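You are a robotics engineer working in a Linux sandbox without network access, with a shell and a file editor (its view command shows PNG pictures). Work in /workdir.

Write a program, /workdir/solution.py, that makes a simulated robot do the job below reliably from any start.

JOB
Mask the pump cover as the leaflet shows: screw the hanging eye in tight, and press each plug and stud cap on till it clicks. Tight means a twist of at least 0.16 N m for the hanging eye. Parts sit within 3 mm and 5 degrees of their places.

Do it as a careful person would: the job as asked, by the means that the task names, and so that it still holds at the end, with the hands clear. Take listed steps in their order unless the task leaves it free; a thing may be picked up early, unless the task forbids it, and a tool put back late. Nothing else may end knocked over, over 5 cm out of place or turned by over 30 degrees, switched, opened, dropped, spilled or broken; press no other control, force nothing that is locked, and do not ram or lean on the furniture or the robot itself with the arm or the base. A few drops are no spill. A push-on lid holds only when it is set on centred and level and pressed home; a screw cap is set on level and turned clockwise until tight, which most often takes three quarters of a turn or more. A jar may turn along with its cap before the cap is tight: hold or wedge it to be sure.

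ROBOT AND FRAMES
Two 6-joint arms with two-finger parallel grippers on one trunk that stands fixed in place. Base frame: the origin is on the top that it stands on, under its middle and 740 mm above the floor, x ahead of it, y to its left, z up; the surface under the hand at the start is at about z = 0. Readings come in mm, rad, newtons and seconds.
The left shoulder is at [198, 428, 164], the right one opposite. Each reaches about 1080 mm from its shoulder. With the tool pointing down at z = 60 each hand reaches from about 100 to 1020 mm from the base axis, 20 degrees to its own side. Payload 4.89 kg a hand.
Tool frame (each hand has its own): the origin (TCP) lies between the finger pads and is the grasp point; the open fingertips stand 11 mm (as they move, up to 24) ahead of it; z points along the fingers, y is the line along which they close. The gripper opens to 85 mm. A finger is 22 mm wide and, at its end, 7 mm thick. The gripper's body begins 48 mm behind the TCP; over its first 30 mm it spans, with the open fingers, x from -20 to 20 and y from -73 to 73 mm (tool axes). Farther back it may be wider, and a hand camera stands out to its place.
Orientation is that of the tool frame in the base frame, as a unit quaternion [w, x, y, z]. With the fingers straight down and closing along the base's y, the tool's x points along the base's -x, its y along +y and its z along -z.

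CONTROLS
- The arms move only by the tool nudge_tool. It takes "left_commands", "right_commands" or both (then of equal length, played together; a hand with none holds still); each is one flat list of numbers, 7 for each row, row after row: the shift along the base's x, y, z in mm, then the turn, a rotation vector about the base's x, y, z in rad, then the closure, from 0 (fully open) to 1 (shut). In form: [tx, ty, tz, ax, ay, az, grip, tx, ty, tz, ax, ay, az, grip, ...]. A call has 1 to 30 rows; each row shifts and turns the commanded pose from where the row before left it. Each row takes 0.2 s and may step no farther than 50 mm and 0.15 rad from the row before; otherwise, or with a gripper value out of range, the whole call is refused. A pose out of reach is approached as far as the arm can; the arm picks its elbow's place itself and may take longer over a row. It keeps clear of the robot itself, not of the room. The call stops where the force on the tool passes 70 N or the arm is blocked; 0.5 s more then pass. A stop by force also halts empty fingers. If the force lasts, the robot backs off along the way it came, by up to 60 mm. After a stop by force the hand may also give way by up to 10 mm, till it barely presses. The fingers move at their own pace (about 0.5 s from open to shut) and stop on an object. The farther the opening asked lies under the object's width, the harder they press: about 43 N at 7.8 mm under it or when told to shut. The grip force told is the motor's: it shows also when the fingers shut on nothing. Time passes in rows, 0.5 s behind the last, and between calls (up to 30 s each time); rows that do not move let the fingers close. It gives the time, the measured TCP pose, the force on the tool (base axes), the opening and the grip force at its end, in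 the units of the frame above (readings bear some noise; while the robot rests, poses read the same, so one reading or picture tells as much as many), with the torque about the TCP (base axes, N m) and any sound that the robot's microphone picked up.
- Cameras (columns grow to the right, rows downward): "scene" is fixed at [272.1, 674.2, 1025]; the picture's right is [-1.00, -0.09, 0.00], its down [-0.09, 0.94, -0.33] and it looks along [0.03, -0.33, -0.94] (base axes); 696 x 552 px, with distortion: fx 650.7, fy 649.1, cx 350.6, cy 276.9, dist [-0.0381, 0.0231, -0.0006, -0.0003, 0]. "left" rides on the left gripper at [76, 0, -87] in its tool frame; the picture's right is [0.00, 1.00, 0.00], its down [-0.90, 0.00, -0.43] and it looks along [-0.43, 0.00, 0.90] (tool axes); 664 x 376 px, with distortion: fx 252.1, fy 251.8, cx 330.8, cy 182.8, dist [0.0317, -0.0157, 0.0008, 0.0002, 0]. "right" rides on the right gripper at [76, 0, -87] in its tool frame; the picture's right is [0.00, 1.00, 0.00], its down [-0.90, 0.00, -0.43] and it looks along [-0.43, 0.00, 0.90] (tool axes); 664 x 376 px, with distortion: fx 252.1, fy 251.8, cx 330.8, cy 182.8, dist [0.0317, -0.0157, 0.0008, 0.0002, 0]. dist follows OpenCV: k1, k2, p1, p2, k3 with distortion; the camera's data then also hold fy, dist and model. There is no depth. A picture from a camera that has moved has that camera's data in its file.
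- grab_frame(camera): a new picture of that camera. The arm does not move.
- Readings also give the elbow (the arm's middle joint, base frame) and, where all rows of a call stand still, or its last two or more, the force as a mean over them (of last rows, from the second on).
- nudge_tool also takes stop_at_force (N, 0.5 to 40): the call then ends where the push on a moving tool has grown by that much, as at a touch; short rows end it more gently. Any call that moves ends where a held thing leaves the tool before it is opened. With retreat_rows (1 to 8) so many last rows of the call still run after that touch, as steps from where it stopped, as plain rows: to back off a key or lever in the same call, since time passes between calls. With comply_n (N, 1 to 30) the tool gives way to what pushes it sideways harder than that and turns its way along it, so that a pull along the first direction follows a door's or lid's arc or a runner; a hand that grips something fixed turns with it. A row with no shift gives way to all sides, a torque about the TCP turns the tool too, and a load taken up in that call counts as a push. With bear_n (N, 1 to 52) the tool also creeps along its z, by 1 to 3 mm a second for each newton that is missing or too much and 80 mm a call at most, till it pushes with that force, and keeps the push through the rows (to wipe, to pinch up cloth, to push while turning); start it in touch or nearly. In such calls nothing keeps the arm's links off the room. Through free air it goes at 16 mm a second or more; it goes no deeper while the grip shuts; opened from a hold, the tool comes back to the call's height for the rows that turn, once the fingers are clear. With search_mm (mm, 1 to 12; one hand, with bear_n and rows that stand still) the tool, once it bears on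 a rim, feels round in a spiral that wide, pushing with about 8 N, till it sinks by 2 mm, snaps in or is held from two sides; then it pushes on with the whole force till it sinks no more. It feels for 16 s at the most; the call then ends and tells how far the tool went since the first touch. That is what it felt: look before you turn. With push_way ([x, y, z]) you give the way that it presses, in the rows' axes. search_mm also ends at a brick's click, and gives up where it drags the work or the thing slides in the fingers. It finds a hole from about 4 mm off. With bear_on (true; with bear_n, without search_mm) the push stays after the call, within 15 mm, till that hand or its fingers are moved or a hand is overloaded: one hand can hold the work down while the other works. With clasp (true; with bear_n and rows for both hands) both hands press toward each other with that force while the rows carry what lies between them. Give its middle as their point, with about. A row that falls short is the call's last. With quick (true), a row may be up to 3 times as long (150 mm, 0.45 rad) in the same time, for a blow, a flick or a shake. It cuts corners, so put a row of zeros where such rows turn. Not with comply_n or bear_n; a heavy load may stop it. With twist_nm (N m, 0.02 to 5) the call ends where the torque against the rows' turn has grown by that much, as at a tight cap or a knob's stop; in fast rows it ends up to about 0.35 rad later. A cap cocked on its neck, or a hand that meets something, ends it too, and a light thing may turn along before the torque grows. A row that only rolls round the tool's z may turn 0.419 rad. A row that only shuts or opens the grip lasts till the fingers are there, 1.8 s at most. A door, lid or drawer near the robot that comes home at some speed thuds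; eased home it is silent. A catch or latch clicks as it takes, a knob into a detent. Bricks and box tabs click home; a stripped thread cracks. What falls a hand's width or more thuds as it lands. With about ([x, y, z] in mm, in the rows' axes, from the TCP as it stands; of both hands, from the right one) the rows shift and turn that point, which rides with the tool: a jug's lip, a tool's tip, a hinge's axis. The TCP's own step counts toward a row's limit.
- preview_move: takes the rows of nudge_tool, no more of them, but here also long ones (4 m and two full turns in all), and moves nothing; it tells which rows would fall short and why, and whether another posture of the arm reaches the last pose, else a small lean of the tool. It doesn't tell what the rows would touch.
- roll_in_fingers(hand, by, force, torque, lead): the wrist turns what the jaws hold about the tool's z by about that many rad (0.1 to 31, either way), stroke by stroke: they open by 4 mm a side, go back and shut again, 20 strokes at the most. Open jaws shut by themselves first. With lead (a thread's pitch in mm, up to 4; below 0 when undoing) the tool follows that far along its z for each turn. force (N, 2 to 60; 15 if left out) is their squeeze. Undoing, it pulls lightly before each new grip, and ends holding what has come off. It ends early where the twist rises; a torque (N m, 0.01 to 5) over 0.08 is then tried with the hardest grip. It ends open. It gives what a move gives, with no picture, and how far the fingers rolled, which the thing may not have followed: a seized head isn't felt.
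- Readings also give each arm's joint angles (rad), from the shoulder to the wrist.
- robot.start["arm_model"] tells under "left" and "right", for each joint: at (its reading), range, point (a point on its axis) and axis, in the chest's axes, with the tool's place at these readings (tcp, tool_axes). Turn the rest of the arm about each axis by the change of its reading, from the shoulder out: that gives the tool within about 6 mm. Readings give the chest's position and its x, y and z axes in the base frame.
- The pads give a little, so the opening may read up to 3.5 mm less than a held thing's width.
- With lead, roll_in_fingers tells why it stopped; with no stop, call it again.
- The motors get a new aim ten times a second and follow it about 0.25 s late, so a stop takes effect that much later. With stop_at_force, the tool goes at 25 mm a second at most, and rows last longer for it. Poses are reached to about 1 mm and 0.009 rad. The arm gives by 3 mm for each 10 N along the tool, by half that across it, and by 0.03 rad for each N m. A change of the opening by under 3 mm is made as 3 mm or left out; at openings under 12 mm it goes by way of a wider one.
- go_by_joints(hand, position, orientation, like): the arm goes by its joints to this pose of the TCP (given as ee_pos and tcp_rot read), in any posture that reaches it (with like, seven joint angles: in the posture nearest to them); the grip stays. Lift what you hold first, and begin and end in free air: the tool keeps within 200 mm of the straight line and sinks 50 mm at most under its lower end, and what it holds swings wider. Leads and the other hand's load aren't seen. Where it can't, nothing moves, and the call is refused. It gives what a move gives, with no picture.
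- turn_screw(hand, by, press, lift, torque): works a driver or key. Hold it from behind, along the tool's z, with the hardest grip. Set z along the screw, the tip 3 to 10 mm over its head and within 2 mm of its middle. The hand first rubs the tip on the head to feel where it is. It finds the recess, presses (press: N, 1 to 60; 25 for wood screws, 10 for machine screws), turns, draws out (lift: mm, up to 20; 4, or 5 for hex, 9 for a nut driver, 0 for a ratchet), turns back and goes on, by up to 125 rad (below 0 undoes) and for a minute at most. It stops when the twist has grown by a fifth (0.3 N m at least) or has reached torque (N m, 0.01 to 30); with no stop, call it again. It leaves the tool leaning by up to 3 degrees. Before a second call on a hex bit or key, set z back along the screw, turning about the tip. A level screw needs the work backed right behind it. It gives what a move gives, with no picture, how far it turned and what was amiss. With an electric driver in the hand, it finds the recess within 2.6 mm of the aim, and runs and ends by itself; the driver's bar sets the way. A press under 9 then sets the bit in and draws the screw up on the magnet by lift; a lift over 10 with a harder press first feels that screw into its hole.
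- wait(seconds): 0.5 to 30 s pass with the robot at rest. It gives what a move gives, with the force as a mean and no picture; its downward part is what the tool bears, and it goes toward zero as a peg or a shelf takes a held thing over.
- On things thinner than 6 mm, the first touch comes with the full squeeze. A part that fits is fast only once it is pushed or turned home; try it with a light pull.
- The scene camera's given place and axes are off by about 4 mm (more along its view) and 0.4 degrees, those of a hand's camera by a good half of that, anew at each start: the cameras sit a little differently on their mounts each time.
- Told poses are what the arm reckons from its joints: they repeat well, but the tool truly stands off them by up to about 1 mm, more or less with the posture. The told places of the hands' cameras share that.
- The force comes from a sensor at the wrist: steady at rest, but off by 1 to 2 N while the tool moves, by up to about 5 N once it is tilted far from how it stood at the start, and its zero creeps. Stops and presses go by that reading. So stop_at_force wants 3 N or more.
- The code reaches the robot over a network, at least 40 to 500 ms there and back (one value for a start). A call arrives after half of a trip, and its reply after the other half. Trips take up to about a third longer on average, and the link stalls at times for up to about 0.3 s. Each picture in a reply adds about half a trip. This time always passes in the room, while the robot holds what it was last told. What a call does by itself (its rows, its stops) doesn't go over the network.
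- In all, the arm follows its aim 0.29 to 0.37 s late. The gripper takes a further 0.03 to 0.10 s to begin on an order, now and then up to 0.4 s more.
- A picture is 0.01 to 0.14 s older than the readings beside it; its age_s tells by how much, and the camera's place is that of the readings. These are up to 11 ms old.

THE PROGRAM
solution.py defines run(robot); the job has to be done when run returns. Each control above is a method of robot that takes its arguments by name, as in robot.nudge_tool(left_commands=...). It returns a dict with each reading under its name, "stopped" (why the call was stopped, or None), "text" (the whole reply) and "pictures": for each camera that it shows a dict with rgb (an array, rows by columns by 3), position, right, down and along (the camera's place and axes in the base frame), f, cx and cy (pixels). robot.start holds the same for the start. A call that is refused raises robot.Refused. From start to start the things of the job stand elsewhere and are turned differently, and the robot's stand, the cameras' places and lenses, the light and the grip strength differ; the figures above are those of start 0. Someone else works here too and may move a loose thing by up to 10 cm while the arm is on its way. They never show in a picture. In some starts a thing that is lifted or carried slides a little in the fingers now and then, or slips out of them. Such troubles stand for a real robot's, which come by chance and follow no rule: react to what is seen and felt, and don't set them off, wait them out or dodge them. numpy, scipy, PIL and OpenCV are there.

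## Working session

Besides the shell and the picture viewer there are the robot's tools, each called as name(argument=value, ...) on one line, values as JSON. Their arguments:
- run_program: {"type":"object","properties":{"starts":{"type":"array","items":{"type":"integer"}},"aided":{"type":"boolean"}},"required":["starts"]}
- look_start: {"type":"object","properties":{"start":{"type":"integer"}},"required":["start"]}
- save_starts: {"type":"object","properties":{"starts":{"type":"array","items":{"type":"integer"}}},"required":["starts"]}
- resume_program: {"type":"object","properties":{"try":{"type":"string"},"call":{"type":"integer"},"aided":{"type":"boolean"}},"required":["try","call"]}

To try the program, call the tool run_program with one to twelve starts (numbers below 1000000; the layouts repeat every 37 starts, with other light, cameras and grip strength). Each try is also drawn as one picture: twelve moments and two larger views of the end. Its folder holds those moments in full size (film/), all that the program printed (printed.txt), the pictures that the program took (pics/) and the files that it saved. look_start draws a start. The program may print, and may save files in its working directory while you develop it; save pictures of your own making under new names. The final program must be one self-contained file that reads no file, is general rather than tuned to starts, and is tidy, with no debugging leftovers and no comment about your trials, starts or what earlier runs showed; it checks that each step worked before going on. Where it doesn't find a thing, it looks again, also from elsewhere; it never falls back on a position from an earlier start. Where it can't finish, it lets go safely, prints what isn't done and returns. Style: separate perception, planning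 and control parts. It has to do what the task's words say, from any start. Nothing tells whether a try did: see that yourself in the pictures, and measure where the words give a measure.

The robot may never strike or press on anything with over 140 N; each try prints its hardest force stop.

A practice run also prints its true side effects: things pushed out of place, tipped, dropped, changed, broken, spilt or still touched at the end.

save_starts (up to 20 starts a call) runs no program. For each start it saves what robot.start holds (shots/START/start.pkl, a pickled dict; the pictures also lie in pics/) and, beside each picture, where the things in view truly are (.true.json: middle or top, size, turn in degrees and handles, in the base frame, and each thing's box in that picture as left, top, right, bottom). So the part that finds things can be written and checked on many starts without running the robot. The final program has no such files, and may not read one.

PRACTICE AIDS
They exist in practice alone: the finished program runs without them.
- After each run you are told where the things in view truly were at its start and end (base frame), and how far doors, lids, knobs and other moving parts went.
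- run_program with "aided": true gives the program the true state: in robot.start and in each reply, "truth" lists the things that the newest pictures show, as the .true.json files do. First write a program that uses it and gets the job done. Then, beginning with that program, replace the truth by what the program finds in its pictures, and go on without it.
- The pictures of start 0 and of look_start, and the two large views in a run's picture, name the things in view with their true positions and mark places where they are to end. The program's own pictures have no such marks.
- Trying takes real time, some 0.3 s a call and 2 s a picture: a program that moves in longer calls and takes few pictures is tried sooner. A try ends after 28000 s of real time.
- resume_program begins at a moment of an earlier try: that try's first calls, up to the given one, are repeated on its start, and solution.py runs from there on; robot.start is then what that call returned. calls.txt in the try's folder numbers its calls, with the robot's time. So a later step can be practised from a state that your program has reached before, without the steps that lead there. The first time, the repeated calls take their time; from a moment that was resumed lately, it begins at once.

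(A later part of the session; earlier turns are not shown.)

```bash
cd /workdir && cat dev/src/26_parts.py dev/src/28_scene.py dev/src/30_motion.py
```

```text
# ======================================================================================
# Perception: the loose parts
# ======================================================================================

SUPPORTS = (0.0, BOARD[2], BLOCK[2])    # the heights of what a part may rest on


def sloped(azimuth, slope):
    return heading(azimuth) * np.cos(slope) + UP * np.sin(slope)


def lying_pose(kind, place, azimuth, support=0.0):
    """A part on its side, with its top end toward the azimuth."""
    return Pose(at_height(place, support + kind.rest_height), axes_from(sloped(azimuth, kind.rest_slope)))


def steel_image(view, hidden):
    """From 0 to 1, how far each pixel is brighter than the bench about it without being wood or plastic."""
    light, yellow = view.shade("light"), view.shade("yellow")
    coloured = cv2.dilate(sum(view.shade(kind.colour) > 0.5 for kind in COLOURED).astype(np.uint8), np.ones((5, 5))) > 0
    searched = (view.clear > 0) & (view.covered_by(view.links + hidden, 1) == 0)
    if not searched.any():
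        return np.full_like(light, np.nan)
    unlike_wood = np.clip((0.24 - yellow + np.quantile(yellow[searched], 0.3)) / 0.09, 0, 1)
    gaps = cv2.dilate((~searched | ~(unlike_wood > 0.5)).astype(np.uint8), np.ones((3, 3)))
    bench = cv2.inpaint((np.nan_to_num(light[::4, ::4]) * 10).astype(np.uint8), gaps[::4, ::4].copy(), 2, cv2.INPAINT_NS)
    bench = cv2.medianBlur(bench, int(14 * view.focal[0] / max(view.camera.p[2], 120)) | 1)
    excess = light - cv2.resize(bench, light.shape[::-1]).astype(np.float32) / 10
    return np.where(searched, np.clip(excess / 1.3, 0, 1) * unlike_wood * ~coloured, np.nan).astype(np.float32)


def part_images(views, kind, hidden):
    return {view: steel_image(view, hidden) for view in views} if kind is EYE else shades_of(views, kind.colour, hidden)


def rough_pose(images, kind, seed):
    """The pose near a seed in which a part matches best: (score, pose)."""
    ways = [UP] + [sloped(a, rad(s)) for s, count in ((0, 14), (30, 14), (60, 8)) for a in around(count)]
    if kind is EYE:
        places = np.vstack([grid(at_height(seed, z), 14 + z / 3, 5) for z in range(7, 56, 7)])
        rings = best_matches(images, ring_pattern(), places, np.array([axes_from(way) for way in ways]) @ turn(-EY * np.pi / 2), 6, 12)
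        starts = [best_matches(images, part_pattern(kind), ring.p[None], ring.R @ turn(np.outer(around(20), EX)))[0] for ring in rings]
    else:
        places = np.vstack([grid(at_height(seed, kind.rest_height + z), 15, 5) for z in (0, 6, 12, 21, 36)])
        core = Pattern(kind.colour, np.array([(r * s, 45 * s) for s in heading(around(8)) for r in (0, 4)]))
        middles = np.array([pose.p for pose in best_matches(images, core, places, np.eye(3)[None], 12)])
        starts = best_matches(images, part_pattern(kind, 3), middles, np.array([axes_from(s * way) for way in ways for s in (-1, 1)]), 4, 16)
    lying = np.array([lying_pose(kind, seed, a).R for a in around(24)])
    starts += best_matches(images, part_pattern(kind, 3), grid(at_height(seed, kind.rest_height), 15, 3), lying)
    spread = np.array([2, 2, 2, 0.15, 0.15, 0.15])
    return max((climb(images, part_pattern(kind), pose, spread) for pose in starts), key=lambda pair: pair[0])


def resting(kind, pose, solids):
    """The stable pose that is close to this one; None if there is none. Near the solids a part may lean."""
    balls, slope = part_balls(kind), np.arcsin(np.clip(pose.axis[2], -1, 1))
    alone = all((solid.distance(pose(balls[:, :3])) - balls[:, 3]).min() > 5 for solid in solids)
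    height_slack, slope_slack = (4.0, rad(15)) if alone else (2.5, rad(6))
    if kind is not EYE and abs(slope) > np.pi / 2 - slope_slack:
        return Pose(pose.p, axes_from(UP * np.sign(slope)))
    for support in SUPPORTS:
        lying = lying_pose(kind, pose.p, azimuth_of(pose.axis), support)
        if (abs(lying.p[2] - pose.p[2]) < height_slack and abs(slope - kind.rest_slope) < slope_slack
                and (kind is not EYE or abs(pose.R[2, 1]) < 1.2 * slope_slack)):
            return lying
    return None


def seam_depth(views, pose):
    """How clearly the dark seam near a cap's closed end shows where this pose has it."""
    heights, valleys = CAP_SEAM + np.arange(-2, 2.1, 0.25), []
    for view in views:
        arc = CAP.radius_at(CAP_SEAM) * heading(azimuth_of(pose.local(view.camera.p)) + np.linspace(-0.9, 0.9, 13))
        light = view.sample(view.shade("light"), view.project(pose(heights[:, None, None] * UP + arc)))
        valleys.append(np.nan_to_num((light[:-10] + light[10:]) / 2 - light[5:-5]).clip(-0.3, 0.3).mean(1))
    return float(np.mean(valleys, 0).max())


def end_for_end(pose):
    return pose @ Pose(np.zeros(3), turn(EX * np.pi))


def fit_either_way(views, kind, pose, hiders):
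    """Fits a part from a rough pose, whichever way round it lies."""
    starts = [pose] if kind is EYE else [pose, end_for_end(pose)]
    fits = [fit_freely(views, kind, start, (3.5, 3, 2, 1.5), hiders) for start in starts]
    return max(fits, key=lambda fit: fit.support + (1.5 * seam_depth(views, fit.pose) if kind is CAP else 0))


def find_parts(views, kind, hidden, hiders, within):
    """The parts of a kind at the places that within accepts, best first. What is hidden is not searched."""
    images, found, tried = part_images(views, kind, hidden), [], []
    for _ in range(16):
        seeds = [seed for seed in blob_places(images, kind.rest_height + 5, 150 if kind is EYE else 110)
                 if within(seed) and all(norm(seed - other) > 12 for other in tried)]
        if not seeds:
            break
        seed = max(seeds, key=lambda s: sum(np.exp(-norm(s - other) / 10) for other in seeds))
        score, pose = rough_pose(images, kind, seed)
        enough = score > (0.25 if kind is EYE else 0.4)
        if not enough or norm(pose.p - seed) > 12:
            tried.append(seed)
        if enough:
            fit = fit_either_way(views, kind, pose, hiders)
            found.append(Part(kind, resting(kind, fit.pose, hiders) or fit.pose, fit.support, score))
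            for view, image in images.items():
                image *= 1 - view.covered_by(found[-1].solids(), 1)
    return sorted(found, key=lambda part: -part.likeness)


def still_there(view, part, hiders):
    """Whether a picture shows a part where it was found; true also if too little of it is in sight."""
    fit = fit_freely([view], part.kind, part.pose, (2.5, 1.5), hiders, 1.0, 0.04)
    return fit.seen < 30 or (fit.support > 0.45 * part.support and fit.pose.gap(part.pose)[0] < 3)


# ======================================================================================
# Perception: what is known of the bench
# ======================================================================================

def solids_of(parts):
    return [solid for part in parts for solid in part.solids()]


def seated_pose(cover, seat, depth, yaw=0.0):
    """A part, upright, with its lower end that far past the mouth of its seat."""
    return cover @ Pose(np.add(seat.mouth, UP * (seat.kind.foot - depth)), turn(UP * yaw))


class Scene:
    """The bench runs askew past the near arm, on the side that the fixed camera watches; a wall is behind it."""
    FRONT, WALL = -340.0, 480.0

    def __init__(self, start):
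        camera = start["pictures"]["scene"]
        (_, y, z), (_, dy, dz) = camera["position"], camera["along"]
        side = 1 if y + dy * (100 - z) / dz > 0 else -1
        self.near_side, self.far_side = ("left", "right")[::side]
        self.along, self.back = unit([1, side, 0]), unit([1, -side, 0])
        self.cover = self.leaflet = None
        self.holders = []   # as solids
        self.loose = []     # the parts that are still to be fitted
        self.fitted = {}    # the parts that are home, by their seats
        self.whole = False  # whether the last survey still holds

    def place(self, along, back, z=0.0):
        return np.multiply.outer(along, self.along) + np.multiply.outer(back, self.back) + UP * z

    def places(self, alongs, backs):
        return self.place(*np.meshgrid(alongs, backs)).reshape(-1, 3)

    def strip(self, front, back, top, start=-2000.0):
        """A solid that runs along the bench."""
        ends = self.place(np.array([start, 2000]), 0.0) @ np.cross(UP, self.back)
        return box((front, back), ends, (0, top)).moved(flat_pose(0, 0, azimuth_of(self.back)))

    def on_bench(self, point):
        return -250 < point @ self.along < 950 and self.FRONT + 20 < point @ self.back < 380

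    def free_seats(self, kind):
        return [seat for seat in SEATS if seat.kind is kind and seat not in self.fitted]

    def loose_of(self, kind):
        return [part for part in self.loose if part.kind is kind]

    def cover_solids(self):
        return moved(COVER_SOLIDS, self.cover) + solids_of(self.fitted.values()) if self.cover else []

    def solids(self, without=None):
        """All that an arm has to keep clear of; a generous guess stands in for what has not been found."""
        solids = [BENCH, self.strip(self.WALL, 900, 2000)] + POST_SOLIDS + self.holders + self.cover_solids()
        if self.leaflet:
            solids += moved(LEAFLET_SOLIDS, self.leaflet)
        else:
            solids += [self.strip(160, self.WALL, 150, 30), self.strip(230, self.WALL, 280, 30)]
        if not self.whole:
            solids.append(self.strip(self.FRONT, self.WALL, 70))
        return solids + solids_of(part for part in self.loose if part is not without)

    def hiders(self):
        return self.cover_solids() + self.holders

    def spot_cover(self, views):
        score, pose = find_cover(views, self.places(np.arange(0, 800, 4), np.arange(-240, 240, 4)))
        if score < 0.45:
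            raise Failure("the cover was not found")
        self.cover = pose

    def spot_leaflet(self, views):
        score, pose = find_leaflet(views, self.places(np.arange(100, 700, 16), np.arange(100, 340, 12)), self.back)
        self.leaflet = pose if score > 0.3 else None

    def spot_holders(self, views):
        woods = blob_places(shades_of(views, "wood", self._unsearched()), 16, 6000)
        seeds, self.holders = thinned(filter(self.on_bench, woods), 25), []
        for pattern, solids in ((block_pattern, BLOCK_SOLIDS), (board_pattern, BOARD_SOLIDS)):
            score, pose = find_holder(views, pattern, seeds)
            if score > 0.4:
                self.holders += moved(solids, pose)
                seeds = [seed for seed in seeds if norm(seed - pose.p) > 60]

    def refit_cover(self, views, parts=()):
        """Follows the cover if it has been pushed a little; the given parts may hide some of it."""
        fit = fit_cover(views, self.cover, (4, 3, 2, 1.5, 1), solids_of([*self.fitted.values(), *parts]))
        if fit.support < 0.3:
            self.whole = False
            raise Failure("the cover is not where it was")
        if fit.pose.gap(self.cover)[0] + 100 * fit.pose.gap(self.cover)[1] > 0.8:
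            self.move_cover(fit.pose)

    def move_cover(self, pose):
        change = at_bench(pose) @ self.cover.inverse()
        self.fitted = {seat: replace(part, pose=change @ part.pose) for seat, part in self.fitted.items()}
        self.cover = at_bench(pose)

    def _unsearched(self):
        grown = [replace(solid, radius=solid.radius + 15) for solid in POST_SOLIDS]
        return grown + (moved(LEAFLET_SOLIDS, self.leaflet) if self.leaflet else []) + solids_of(self.fitted.values())

    def review(self, views, middle=None, radius=120.0):
        """Searches the views for loose parts, about a place or all over; what is found displaces older beliefs."""
        def within(point):
            return self.on_bench(point) and (middle is None or norm((point - middle)[:2]) < radius)

        for kind in (EYE, *COLOURED):
            wanted = len(self.free_seats(kind))
            hidden = self._unsearched() + (self.cover_solids() if kind is EYE else [])
            found = find_parts(views, kind, hidden, self.hiders(), within) if wanted else []
            older = [part for part in self.loose_of(kind) if middle is not None
                     and all(norm(part.pose.p - other.pose.p) > 12 for other in found)]
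            parts = found + sorted(older, key=lambda part: within(part.pose.p))
            if kind is EYE:     # other things may look like it, so the next best guesses are kept too
                parts, wanted = sorted(parts, key=lambda part: -part.likeness), 3 * wanted
            self.loose = [part for part in self.loose if part.kind is not kind] + parts[:wanted]

    def lose(self, kind, place):
        """Notes that a part has fallen somewhere about a place."""
        self.loose.append(Part(kind, lying_pose(kind, place, 0.0), support=0.0, likeness=1.0))

    def seat_under(self, part):
        """The free seat that a part stands in, if any."""
        for seat in self.free_seats(part.kind):
            offset = part.pose.p - seated_pose(self.cover, seat, seat.depth).p
            if norm(offset[:2]) < 3.5 and offset[2] < seat.depth - 2 and angle_between(part.pose.axis, UP) < rad(14):
                return seat
        return None

    def is_home(self, seat, part):
        home = seated_pose(self.cover, seat, seat.depth + seat.travel)
        return part is not None and norm(part.pose.p - home.p) < 2.8 and angle_between(part.pose.axis, UP) < rad(6)

    def standing_part(self, views, seat, pose):
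        """The part that the views show about a pose in its seat; None if they do not show it standing there."""
        others = [solid for solid in self.hiders() if solid.distance(pose.p) > 0]
        fit = fit_freely(views, seat.kind, pose, (4, 3, 2, 1.5), others, 2.0, 0.06)
        part = Part(seat.kind, fit.pose, fit.support, 1.0)
        return part if fit.support > (0.2 if seat.kind is EYE else 0.45) else None

    def spots(self, near):
        """Clear places on the bench for laying a part down, those on the way from a place to the cover first."""
        places = self.places(np.arange(50, 800, 25), np.arange(-200, 200, 25))
        room = np.min([solid.distance(places + UP * 10) for solid in self.solids()[1:]], 0)
        way = norm(places - near, axis=1) + norm(places - self.cover.p, axis=1) - 3 * np.minimum(room, 110)
        return thinned([places[k] for k in np.argsort(way) if room[k] > 55], 70)
# ======================================================================================
# Planning: free space
# ======================================================================================

class Space:
    """Tells where one arm can go among given solids, with a given opening and maybe a part in hand.

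    Rooms are least distances, one for each of a row of poses; they are capped, and below zero in a collision.
    """
    LINK_MARGIN, SELF_MARGIN, CAP = 15.0, 36.0, 40.0

    def __init__(self, chain, solids, opening, held=None):
        self.chain, self.solids, self.opening = chain, solids, opening
        self.poses = Pose.row([solid.pose for solid in solids])
        self.halves, self.radii = np.array([solid.half for solid in solids]), np.array([solid.radius for solid in solids])
        self.hand = hand_balls(round(opening))
        if held is not None:
            balls = part_balls(held.kind)
            self.hand = np.vstack([self.hand, np.c_[held.pose(balls[:, :3]), balls[:, 3]]])

    def _room(self, points, radii, cap=CAP):
        room, middles = np.full(len(points), cap), points.mean(1)
        spans = (norm(points - middles[:, None], axis=-1) + radii).max(1)
        local = np.einsum("nsi,sij->nsj", middles[:, None] - self.poses.p, self.poses.R)
        near = prism_distance(local, self.halves, self.radii) - spans[:, None] < cap
        for k in np.flatnonzero(near.any(0)):
            room[near[:, k]] = np.minimum(room[near[:, k]], (self.solids[k].distance(points[near[:, k]]) - radii).min(1))
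        return room

    @staticmethod
    def _placed(tools, balls):
        return tools.p[:, None] + balls[:, :3] @ np.swapaxes(tools.R, 1, 2), balls[:, 3]

    def pad_room(self, tools, cap=CAP):
        return self._room(*self._placed(tools, self.hand[self.hand[:, 2] > -15]), cap)

    def body_room(self, tools, cap=CAP):
        return self._room(*self._placed(tools, self.hand[self.hand[:, 2] <= -15]), cap)

    def hand_room(self, tools, cap=CAP):
        return np.minimum(self.pad_room(tools, cap), self.body_room(tools, cap))

    def link_room(self, q):
        """The room of the arm's links beyond their margins, from the solids and from each other."""
        tools, links = self.chain.frames(q)

        def string(chosen):
            shares = [np.linspace(0, 1, 2 + int(norm(b[0] - a[0]) / 40))[:, None] for a, b, _ in chosen]
            return (np.concatenate([a[:, None] + s * (b - a)[:, None] for (a, b, _), s in zip(chosen, shares)], 1),
                    np.concatenate([np.full(len(s), r) for (_, _, r), s in zip(chosen, shares)]))

        def off_link(link, points, radii):
            a, b, radius = link
            along = (b - a)[:, None]
            share = np.clip(dot(points - a[:, None], along) / dot(along, along), 0, 1)
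            return (norm(points - a[:, None] - share[..., None] * along, axis=-1) - radii - radius).min(1)

        hand = self._placed(tools, self.hand[(self.hand[:, 3] >= 4) & (self.hand[:, 2] > -180)])
        gaps = [off_link(link, *hand) for link in links[:6]] + [off_link(link, *string(links[6:])) for link in links[:4]]
        room = np.minimum(self._room(*string(links[2:])) - self.LINK_MARGIN, np.min(gaps, 0) - self.SELF_MARGIN)
        return np.where(self.chain.allowed(q), room, -100.0)

    def room(self, q):
        """The room of the whole arm, for rows of joint angles."""
        links = self.link_room(q)
        return np.minimum(self.hand_room(self.chain.frames(q)[0]), np.where(links < 0, links, np.inf))

    def shaft_room(self, tools, height):
        """The room of the whole arm as the tool goes from each pose straight up by a height."""
        low, high = self.chain.joints(tools), self.chain.joints(tools.shifted(UP * height))
        room = np.where(np.abs(high - low).max(1) < 1.5, self.hand_room(tools, 15.0), -100.0)
        for q in (low, high, self.chain.joints(tools.shifted(UP * height / 3))):
            if (room > 0).any():
                room[room > 0] = np.minimum(room[room > 0], self.room(q[room > 0]))
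        return room

    def _free(self, a, b, margin):
        """Whether the straight way in joint space keeps the margin, which tapers off at tight ends."""
        count = 2 + int(np.abs(b - a).max() / 0.05)
        shares = np.linspace(0, 1, count)
        if count > 12 and self.room(a + shares[3:-3:4, None] * (b - a)).min() < min(0, *self.room([a, b])) - 1:
            return False
        room = self.room(a + shares[:, None] * (b - a))
        steps = np.arange(count)
        wanted = np.minimum(margin, np.minimum(room[0] - 1 + 2 * steps, room[-1] - 1 + 2 * steps[::-1]))
        return bool((room >= wanted).all())

    def route(self, start, goal, margin=15.0):
        """Joint waypoints from start to goal: straight if free, else the shortest found by one or two detours."""
        if self._free(start, goal, margin):
            return [start, goal]
        rng = np.random.default_rng(0)
        vias = []
        for spread in np.repeat([0.15, 0.3, 0.5, 0.8], 60):
            via = start + rng.uniform(-0.1, 1.1, 6 if spread > 0.2 else 1) * (goal - start) + rng.normal(0, spread, 6) * [0.7, 0.6, 0.6, 0.7, 0.5, 1]
            vias.append(via - [0, 0.1, 0.3, 0.4, 0, 0] * rng.uniform(0, 1.5, 1))
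        vias = np.array(vias)
        vias = vias[self.room(vias) > margin]
        vias = vias[np.argsort(norm(vias - start, axis=1) + norm(vias - goal, axis=1))]
        from_start, to_goal = [], []
        for via in vias[:60]:
            first, second = self._free(start, via, margin), self._free(via, goal, margin)
            if first and second:
                return [start, via, goal]
            from_start += [via] * first
            to_goal += [via] * second
        for a, b in product(from_start[:8], to_goal[:8]):
            if self._free(a, b, margin):
                return [start, a, b, goal]
        raise Failure("no free way for the arm")


def camera_pose(place, axes):
    """The tool pose with these axes that brings the camera to a place."""
    return Pose(place - axes @ CAMERA_IN_TOOL.p, axes)


def viewpoints(space, start, target, distance, count, variety=0.0):
    """Joint angles from which the camera sees a target, over the fingertips, from well spread directions.

    With variety the hand is also turned differently from view to view.
    """
    options = list(product(around(12), rad([-12, 18, 48]), (-0.45, 0, 0.45), (1, 1.3, 1.7)))
    axes, farther = np.array([pointing_down(*option[:2]) for option in options]), np.array(options)[:, 3]
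    offsets = np.array([R @ [-0.3, aside, 0.954] * distance * far for R, (_, _, aside, far) in zip(axes, options)])
    joints = space.chain.joints(camera_pose(target - offsets, axes))
    lines = target - offsets[:, None] * np.linspace(0.2, 1, 12)[:, None]
    hidden = np.min([solid.distance(lines).min(1) for solid in space.solids + space.chain.solids(start)[:2]], 0) < 8
    merit = np.where(space.room(joints) > 20, 0.0, -np.inf) - 0.6 * (farther - 1) - 1.5 * hidden
    sights, chosen = unit(offsets), []
    for _ in range(count):
        gain = merit - 0.08 * np.abs(joints - (joints[chosen[-1]] if chosen else start)).max(1)
        if chosen:
            gain += np.arccos(np.clip(sights @ sights[chosen].T, -1, 1)).min(1).clip(0, 0.7)
            gain += variety * norm(axes[:, None] - axes[chosen], axis=(2, 3)).min(1)
        else:
            gain -= np.arccos(-sights[:, 2].clip(-1, 1))
        if not np.isfinite(gain.max()):
            raise Failure("no place to look from")
        chosen.append(int(gain.argmax()))
    return list(joints[chosen])
```

```bash
cd /workdir && cat dev/src/32_plan.py dev/src/34_planner.py dev/src/40_arm.py
```

```text
# ======================================================================================
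# Planning: grasps, and places for the part in hand
# ======================================================================================

CLEARANCE = 1.2     # that the fingers keep from what a part rests on
HOVER = 45.0        # above a grasp or a place; the hand comes and goes straight up and down by this much
RELEASE = 10.0      # by how much the fingers open to let go
MOST_SLANT = rad(70)
TILTS = rad([0, 12, 24, 32, 39, 45, 50])
GRIP_HEIGHTS = {LARGE_PLUG: (12,), SMALL_PLUG: (9, 12), CAP: (3, 6.5)}


@dataclass(frozen=True, eq=False)
class Pinch:
    """A line through a part along which the pads can hold it, and the pieces of it that they must miss."""
    point: np.ndarray
    across: np.ndarray
    width: float
    merit: float = 0.0
    avoid: tuple = ()


@dataclass(frozen=True, eq=False)
class Grasp:
    tool: Pose
    held: Part      # with its pose in the tool frame
    width: float
    opening: float
    merit: float


@dataclass(frozen=True, eq=False)
class Placing:
    tool: Pose
    opening: float
    merit: float
    seat: Seat = None   # None for a place on the bench


def true_pinches(part):
    """Pinches that keep a part as it lies and leave its lower end free."""
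    kind, pose = part.kind, part.pose
    if kind is EYE:
        shank, highest = tuple(part.solids()[1:]), unit(UP - pose.R[:, 0] * pose.R[2, 0])
        found = [Pinch(pose.p, pose.R @ [0, np.cos(swing), np.sin(swing)], kind.girth, -3 * abs(swing), shank)
                 for swing in rad([0, -22, 22, -45, 45])]
        found += [Pinch(pose.p + 7 * highest, pose.R[:, 0], 2 * RING_TUBE, 1, shank)]
    else:
        standing = abs(pose.axis[2]) > 0.95
        lines = unit(np.cross(heading(around(24)[:12]) if standing else UP[None], pose.axis))
        found = [Pinch(pose(UP * height), line, kind.girth) for line in lines for height in GRIP_HEIGHTS[kind]]
    return [pinch for pinch in found if abs(pinch.across[2]) < 0.65]


def makeshift_pinches(part):
    """Level pinches that do to lift a part out of a tight place, though it may turn in them."""
    kind, pose = part.kind, part.pose
    middle, way = pose(UP * (kind.top - kind.foot) / 2), azimuth_of(pose.axis)
    length = (kind.top + kind.foot) * norm(pose.axis[:2])
    if kind is EYE:
        lowest = min(pose(UP * RING_RADIUS)[2], pose(-UP * kind.foot)[2])
        return [Pinch(at_height(middle, lowest), heading(way + skew), length + 2, -4 * abs(skew)) for skew in rad([0, -12, 12])]
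    return [Pinch(middle + shift * pose.axis, heading(way + np.pi / 2), kind.girth) for shift in (0, -5, -10)] + [
        Pinch(middle, heading(way + skew), length * np.cos(skew) + kind.girth * abs(np.sin(skew)), -1 - abs(np.sin(2 * skew)))
        for skew in rad(np.arange(-75, 76, 15))]


def raised_clear(spaces, tools, way):
    """Tool poses, moved along way as far as the pads need for their clearance."""
    for _ in range(3):
        lack = CLEARANCE - np.min([space.pad_room(tools, CLEARANCE) for space in spaces], 0)
        tools = tools.shifted(np.outer(lack, way))
    return tools


def grasps(chain, solids, part, pinches):
    """The grasps at these pinches that have room among the solids, best first."""
    found = []
    for pinch, gap in product(pinches, (6.0, 3.0)):
        opened, shut = (Space(chain, solids + list(pinch.avoid), pinch.width + 2 * more) for more in (gap, 0))
        tip, down = tip_reach(pinch.width), unit(pinch.across * pinch.across[2] - UP)
        turns = [axes_from(down, side * pinch.across) @ turn(EY * tilt) for side in (-1, 1) for tilt in np.r_[TILTS, -TILTS[1:]]]
        tools = Pose.row([Pose(pinch.point - axes @ [x, 0, tip - 8], axes) for axes in turns for x in (0, -3, 3, -6, 6)])
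        tools = raised_clear([opened, shut], tools, -down)
        x, _, z = (tools.inverse() @ Pose(pinch.point)).p.T
        overlap = np.minimum(PAD_HALF_WIDTH - np.abs(x), tip - z)
        free = np.minimum(opened.hand_room(tools, CLEARANCE), shut.hand_room(tools, CLEARANCE)) > CLEARANCE - 0.3
        merits = np.where(free & (overlap > 2.2), np.minimum(overlap, 4) + 0.15 * overlap, -np.inf).reshape(len(turns), -1)
        tools, merits = tools[merits.argmax(1) + np.arange(len(turns)) * merits.shape[1]], merits.max(1)
        merits += pinch.merit + 0.4 * gap + 0.2 * opened.body_room(tools, 10.0) - 0.5 * np.arccos(-tools.axis[:, 2].clip(-1, 1))
        merits += 0.08 * opened.link_room(chain.joints(tools)).clip(0, 15)
        for k in np.flatnonzero(np.isfinite(merits) & (opened.shaft_room(tools, HOVER) > CLEARANCE - 0.3)):
            held = replace(part, pose=tools[k].inverse() @ part.pose)
            found.append(Grasp(tools[k], held, pinch.width, opened.opening, merits[k]))
    return sorted(found, key=lambda grasp: -grasp.merit)


def slant_of(held):
    """By how much the hand leans when the part in it stands upright."""
    return angle_between(held.pose.axis, -UP)


def seatings(chain, solids, held, width, cover, seats):
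    """The ways to stand the part in hand in one of the seats, best first."""
    space, options = Space(chain, solids, width + RELEASE), list(product(seats, around(24)))
    tools = Pose.row([seated_pose(cover, seat, seat.entry, yaw) for seat, yaw in options]) @ held.pose.inverse()
    room = space.shaft_room(tools, HOVER)
    merits = 0.5 * np.minimum(room, 4) + 0.2 * space.body_room(tools, 12.0) + 0.05 * space.link_room(chain.joints(tools)).clip(0, 20)
    return [Placing(tools[k], space.opening, merits[k], options[k][0]) for k in np.argsort(-merits) if room[k] > 1.5]


def direct_grasps(chain, solids, candidates, cover, seats):
    """Those of the grasps from which the part can be stood in a seat, rated with that in mind, best first."""
    found = []
    for grasp in [grasp for grasp in candidates if slant_of(grasp.held) <= MOST_SLANT][:24]:
        placings = seatings(chain, solids, grasp.held, grasp.width, cover, seats)
        if placings:
            ease = placings[0].merit + 0.04 * min(len(placings), 12) - 2 * max(slant_of(grasp.held) - 1, 0)
            found.append(replace(grasp, merit=grasp.merit + ease))
    return sorted(found, key=lambda grasp: -grasp.merit)


def lay_down(held, width):
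    """How the part in hand is let go over the origin: (tool pose, its rest pose, its fall); None if it would fall far."""
    kind = held.kind
    rests = [lying_pose(kind, np.zeros(3), 0.0) @ Pose(np.zeros(3), turn(UP * spin)) for spin in around(2 if kind is EYE else 72)]
    rests = Pose.row(rests + [Pose(UP * kind.foot)] * (kind is LARGE_PLUG))
    tools = rests @ held.pose.inverse()
    falls = np.maximum(CLEARANCE - Space(None, [BENCH], width).hand_room(tools), 0)
    best = np.argmin(falls + 10 * tools.axis[:, 2] + 10 * np.abs(tools.R[:, 2, 1]) - 10 * rests.axis[:, 2])
    return (tools[best].shifted(UP * falls[best]), rests[best], falls[best]) if falls[best] < 12 else None


def layings(chain, solids, held, width, spots):
    """Ways to put the part in hand down at one of the spots, with how it then rests; the first spots first."""
    space, way = Space(chain, solids, width + RELEASE), lay_down(held, width)
    for spot in spots if way else []:
        tool, rest, fall = way
        shifts = Pose.row([Pose(at_height(spot, 0), turn(UP * yaw)) for yaw in around(12)])
        tools = shifts @ tool
        roomy = (space.shaft_room(tools.shifted(UP), HOVER) > CLEARANCE) & (space.link_room(chain.joints(tools)) > 10)
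        for k in np.flatnonzero(roomy):
            yield Placing(tools[k], space.opening, -fall), Part(held.kind, shifts[k] @ rest)


def pressings(chain, solids, top):
    """Tool poses with the middle of the shut fingertips on a point, best first; they lean only where they must."""
    options = list(product(rad([0, 8, -8, 16, -16, 24, -24]), around(24)))
    axes = np.array([pointing_down(azimuth, tilt) for tilt, azimuth in options])
    tools, space = Pose(top - axes[:, :, 2] * tip_reach(0), axes), Space(chain, solids, 0)
    room = np.minimum(space.shaft_room(tools.shifted(-3 * UP), HOVER), space.link_room(chain.joints(tools)))
    merits = 0.1 * np.minimum(room, 10) - 10 * np.abs(np.array(options)[:, 0])
    return [Placing(tools[k], 0.0, merits[k]) for k in np.argsort(-merits) if room[k] > 1.5]


@dataclass(frozen=True, eq=False)
class Sweep:
    """The clockwise strokes of an upright hand on the eye: each ends at the azimuth `end`."""
    end: float
    stroke: float
    merit: float


EYE_OPENING = 44.0      # in which the ring turns freely
EYE_GRIP = 50.0 + tip_reach(2 * RING_TUBE)      # the TCP's height while it turns the eye


def sweeps(chain, solids, axis):
    """Half turns about an upright axis, or else quarter turns, best first."""
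    azimuths, space, found = around(48), Space(chain, solids, EYE_OPENING), []
    tools = Pose.row([Pose(at_height(axis, EYE_GRIP), pointing_down(azimuth)) for azimuth in azimuths])
    joints = chain.joints(tools)
    room = np.where(space.shaft_room(tools, HOVER) > 1, np.minimum(space.link_room(joints), 12), -1)
    for count, bonus in ((24, 6), (12, 0)):
        for first in range(48):
            run = np.arange(first, first + count + 1) % 48
            if room[run].min() > 0 and np.abs(np.diff(joints[run, 5])).max() < 1:
                found.append(Sweep(azimuths[first], azimuths[count], room[run].min() + bonus - np.abs(joints[run, 5]).max()))
    return sorted(found, key=lambda sweep: -sweep.merit)


# ======================================================================================
# Planning: which arm does what
# ======================================================================================

@dataclass(frozen=True, eq=False)
class Transfer:
    """A part's way to a seat or, if not direct, to a place on the bench where it can be taken better."""
    chain: Chain
    part: Part
    grasp: Grasp
    direct: bool


class Planner:
    """Plans for either arm while the other one is parked. The near arm has the first turn."""
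    PARKING = np.array([[2.36, -0.1, 0.7, 0.6, np.pi / 2, 0], [1.0, -0.4, 1.0, 0.6, np.pi / 2, 0]])

    def __init__(self, scene, chains, posture_of):
        self.scene, self.chains, self.parking = scene, chains, dict(zip(chains, self.PARKING))
        self.posture_of = posture_of    # gives the joint angles that a chain has now
        self.failed = []    # tool poses that did not work out

    def _solids(self, chain, without=None):
        other, = (other for other in self.chains if other is not chain)
        return self.scene.solids(without) + other.solids(self.parking[other])

    def _untried(self, options):
        return [option for option in options
                if not any(way < 10 and swing < 0.15 for way, swing in map(option.tool.gap, self.failed))]

    def _handiest(self, chain, placings):
        """The best of the placings, with the way to it counted in; None if there is none."""
        return max(self._untried(placings), default=None,
                   key=lambda placing: placing.merit - 0.2 * np.abs(chain.joints(placing.tool) - self.posture_of(chain)).max())

    def _direct(self, chain, part, pinches, without):
        solids, scene = self._solids(chain, without), self.scene
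        candidates = self._untried(grasps(chain, solids, part, pinches))
        return direct_grasps(chain, solids, candidates, scene.cover, scene.free_seats(part.kind))

    def _seater(self, kind):
        """The first arm that can bring a well held part of this kind to a free seat."""
        held = Part(kind, Pose(UP * 16, axes_from((-1, 0, -1))))
        for chain in self.chains:
            if len(seatings(chain, self._solids(chain), held, kind.girth, self.scene.cover, self.scene.free_seats(kind))) > 1:
                return chain
        return self.chains[0]

    def laying(self, chain, held, width, near, without=None):
        """The place to put a held part down from which it is best taken to a seat; None if there is none."""
        seater, rated = self._seater(held.kind), []
        spots = sorted(self.scene.spots(near), key=lambda spot: norm((spot - seater.shoulder)[:2]) < 340)
        for placing, part in islice(layings(chain, self._solids(chain, without), held, width, spots), 48):
            if self._untried([placing]):
                onward = self._direct(seater, part, true_pinches(part)[:2], without)
                rated.append(replace(placing, merit=placing.merit + (onward[0].merit if onward else -20)))
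            if sum(placing.merit > 0 for placing in rated) == 6:
                break
        return max(rated, key=lambda placing: placing.merit, default=None)

    def _direct_transfer(self, chain, parts):
        found = [Transfer(chain, part, grasp, True) for part in parts for grasp in self._direct(chain, part, true_pinches(part), part)]
        return max(found, key=lambda plan: plan.grasp.merit, default=None)

    def _relay(self, chain, parts, pinches):
        found = [Transfer(chain, part, grasp, False) for part in parts
                 for grasp in self._untried(grasps(chain, self._solids(chain, part), part, pinches(part)))]
        found.sort(key=lambda plan: -plan.grasp.merit)
        return next((plan for plan in found if lay_down(plan.grasp.held, plan.grasp.width)), None)

    def transfer(self, parts, chains):
        """The easiest next move for one of these parts, with one of these arms."""
        near, far = self.chains
        for chain, pinches in ((self._seater(parts[0].kind), None), (near, true_pinches), (far, None), (far, true_pinches),
                               (near, makeshift_pinches), (far, makeshift_pinches)):
            plan = chain in chains and (self._relay(chain, parts, pinches) if pinches else self._direct_transfer(chain, parts))
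            if plan:
                return plan
        raise Failure(f"no way to take the {parts[0].kind.name}")

    def seating(self, chain, held, width):
        scene = self.scene
        placing = self._handiest(chain, seatings(chain, self._solids(chain), held, width, scene.cover, scene.free_seats(held.kind)))
        if placing is None:
            raise Failure(f"no way to seat the {held.kind.name} as it is held")
        return placing

    def pressing(self, part, chains):
        """(chain, placing) for pressing on a standing part; the first arm that need hardly lean is taken."""
        found = []
        for chain in chains:
            placing = self._handiest(chain, pressings(chain, self._solids(chain, part), part.pose(UP * part.kind.top)))
            found += [(chain, placing)] if placing else []
            if found and found[-1][1].merit > -1.5:
                break
        if not found:
            raise Failure(f"no way to press the {part.kind.name}")
        return max(found, key=lambda pair: pair[1].merit)

    def sweep(self, eye, chains):
        """(chain, sweep) for turning the eye; the first arm that has good room is taken."""
        found = []
        for chain in chains:
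            found += [(chain, sweep) for sweep in sweeps(chain, self._solids(chain, eye), eye.pose.p)[:1]]
            if found and found[-1][1].merit > 4:
                break
        if not found:
            raise Failure("no room to turn the hanging eye")
        return max(found, key=lambda pair: pair[1].merit)


# ======================================================================================
# Control: one arm
# ======================================================================================

class Link:
    """The line to the robot; keeps its newest readings and counts the clicks that it hears."""

    def __init__(self, robot):
        self.robot, self.reading, self.clicks = robot, robot.start, 0

    def ask(self, control, **arguments):
        try:
            reply = getattr(self.robot, control)(**arguments)
        except self.robot.Refused as refusal:
            raise Failure(f"{control} was refused: {refusal}") from refusal
        self.clicks += any(line.startswith("heard") and ("snap" in line or "click" in line) for line in reply["text"].splitlines())
        return reply

    def call(self, control, **arguments):
        self.reading = self.ask(control, **arguments)
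        return self.reading


class Arm:
    """Moves of one arm. Rows are steps from the commanded pose; aim follows that pose, guided by the readings."""
    STEP, TURN_STEP, MOST_ROWS = 45.0, 0.13, 30

    def __init__(self, link, side):
        self.link, self.side = link, side
        self.chain = Chain(side, link.robot.start)
        self.mount = Mount()
        self.aim, self.asked = self.pose, FULL_OPENING

    def _read(self, name):
        return np.array(self.link.reading[f"{self.side}_{name}"], float)

    @property
    def pose(self):
        return Pose(self._read("ee_pos"), Rotation.from_quat(np.roll(self._read("tcp_rot"), -1)).as_matrix())

    @property
    def joints(self):
        return np.delete(self._read("joint angles"), 2)

    @property
    def force(self):
        return self._read("ft_force")

    @property
    def twist(self):
        return float(self._read("moment")[2])

    @property
    def opening(self):
        return float(self._read("gripper_width"))

    def look(self):
        picture = self.link.ask("grab_frame", camera=self.side)["pictures"][self.side]
        return View(picture, self.mount, self.pose, self.opening, self.chain.solids(self.joints)[:4])

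    def _rows(self, steps):
        closure = np.clip(1 - self.asked / FULL_OPENING, 0, 1)
        return {f"{self.side}_commands": [float(x) for step in steps for x in (*step, closure)]}

    def _steps(self, poses):
        return [(*(b.p - a.p), *turn_vector(b.R @ a.R.T)) for a, b in zip([self.aim, *poses], poses)]

    def send(self, steps, **options):
        """Plays steps (shift, turn); tells whether a touch or a twist that the options ask for has ended them."""
        for first in range(0, len(steps), self.MOST_ROWS):
            rows = np.array(steps[first:first + self.MOST_ROWS], float)
            reply = self.link.call("nudge_tool", **self._rows(rows), **options)
            stop = reply["stopped"] or ("out of reach" if "out of reach" in reply["text"] else None)
            for row in rows:
                self.aim = Pose(self.aim.p + row[:3], turn(row[3:]) @ self.aim.R)
            way, swing = self.aim.gap(self.pose)
            self.aim = self.aim.toward(self.pose, 1.0 if stop or way > 1.6 or swing > 0.03 else 0.25)
            if stop and "left the tool" in stop:
                raise Failure("the part slipped out of the fingers")
            if stop and (not options or stop == "out of reach"):
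                raise Failure(f"a move fell short: {stop}")
            if stop:
                return True
        return False

    def through(self, poses, **options):
        return self.send(self._steps(poses), **options)

    def glide(self, goal, step=STEP, **options):
        """Goes straight to a pose; tells whether a touch or a twist has ended that."""
        way, swing = self.aim.gap(goal)
        count = int(max(way / step, swing / self.TURN_STEP)) + 1
        return self.through([self.aim.toward(goal, (k + 1) / count) for k in range(count)], **options)

    def rise(self, height, step=15):
        self.glide(self.aim.shifted(UP * height), step)

    def follow(self, waypoints, then=()):
        """Goes along straight lines in joint space, if the robot says that it can, and could then go on to further poses."""
        poses = []
        for a, b in zip(waypoints, waypoints[1:]):
            tools = self.chain.frames(np.linspace(a, b, 200))[0]
            swings = Rotation.from_matrix(tools.R[1:] @ np.swapaxes(tools.R[:-1], 1, 2)).magnitude()
            effort = np.cumsum(np.maximum.reduce([norm(np.diff(tools.p, axis=0), axis=1) / self.STEP, swings / self.TURN_STEP,
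                                                  np.full(199, np.abs(b - a).max() / 199 / 0.2)]) + 1e-9)
            count = int(effort[-1]) + 1
            shares = np.interp(np.arange(1, count + 1) / count * effort[-1], effort, np.arange(1, 200) / 199)
            poses += [self.chain.pose(a + share * (b - a)) for share in shares]
        samples = [poses[k] for k in np.unique(np.linspace(0, len(poses) - 1, self.MOST_ROWS - len(then)).round().astype(int))]
        if "every row is in reach" not in self.link.ask("preview_move", **self._rows(self._steps(samples + list(then))))["text"]:
            raise Failure("the way is out of the arm's reach")
        self.through(poses)

    def set_opening(self, opening):
        self.asked = opening
        self.send([np.zeros(6)])

    def rest(self):
        """Stands still for a moment, which steadies the readings of force and twist."""
        self.link.call("wait", seconds=0.5)
```

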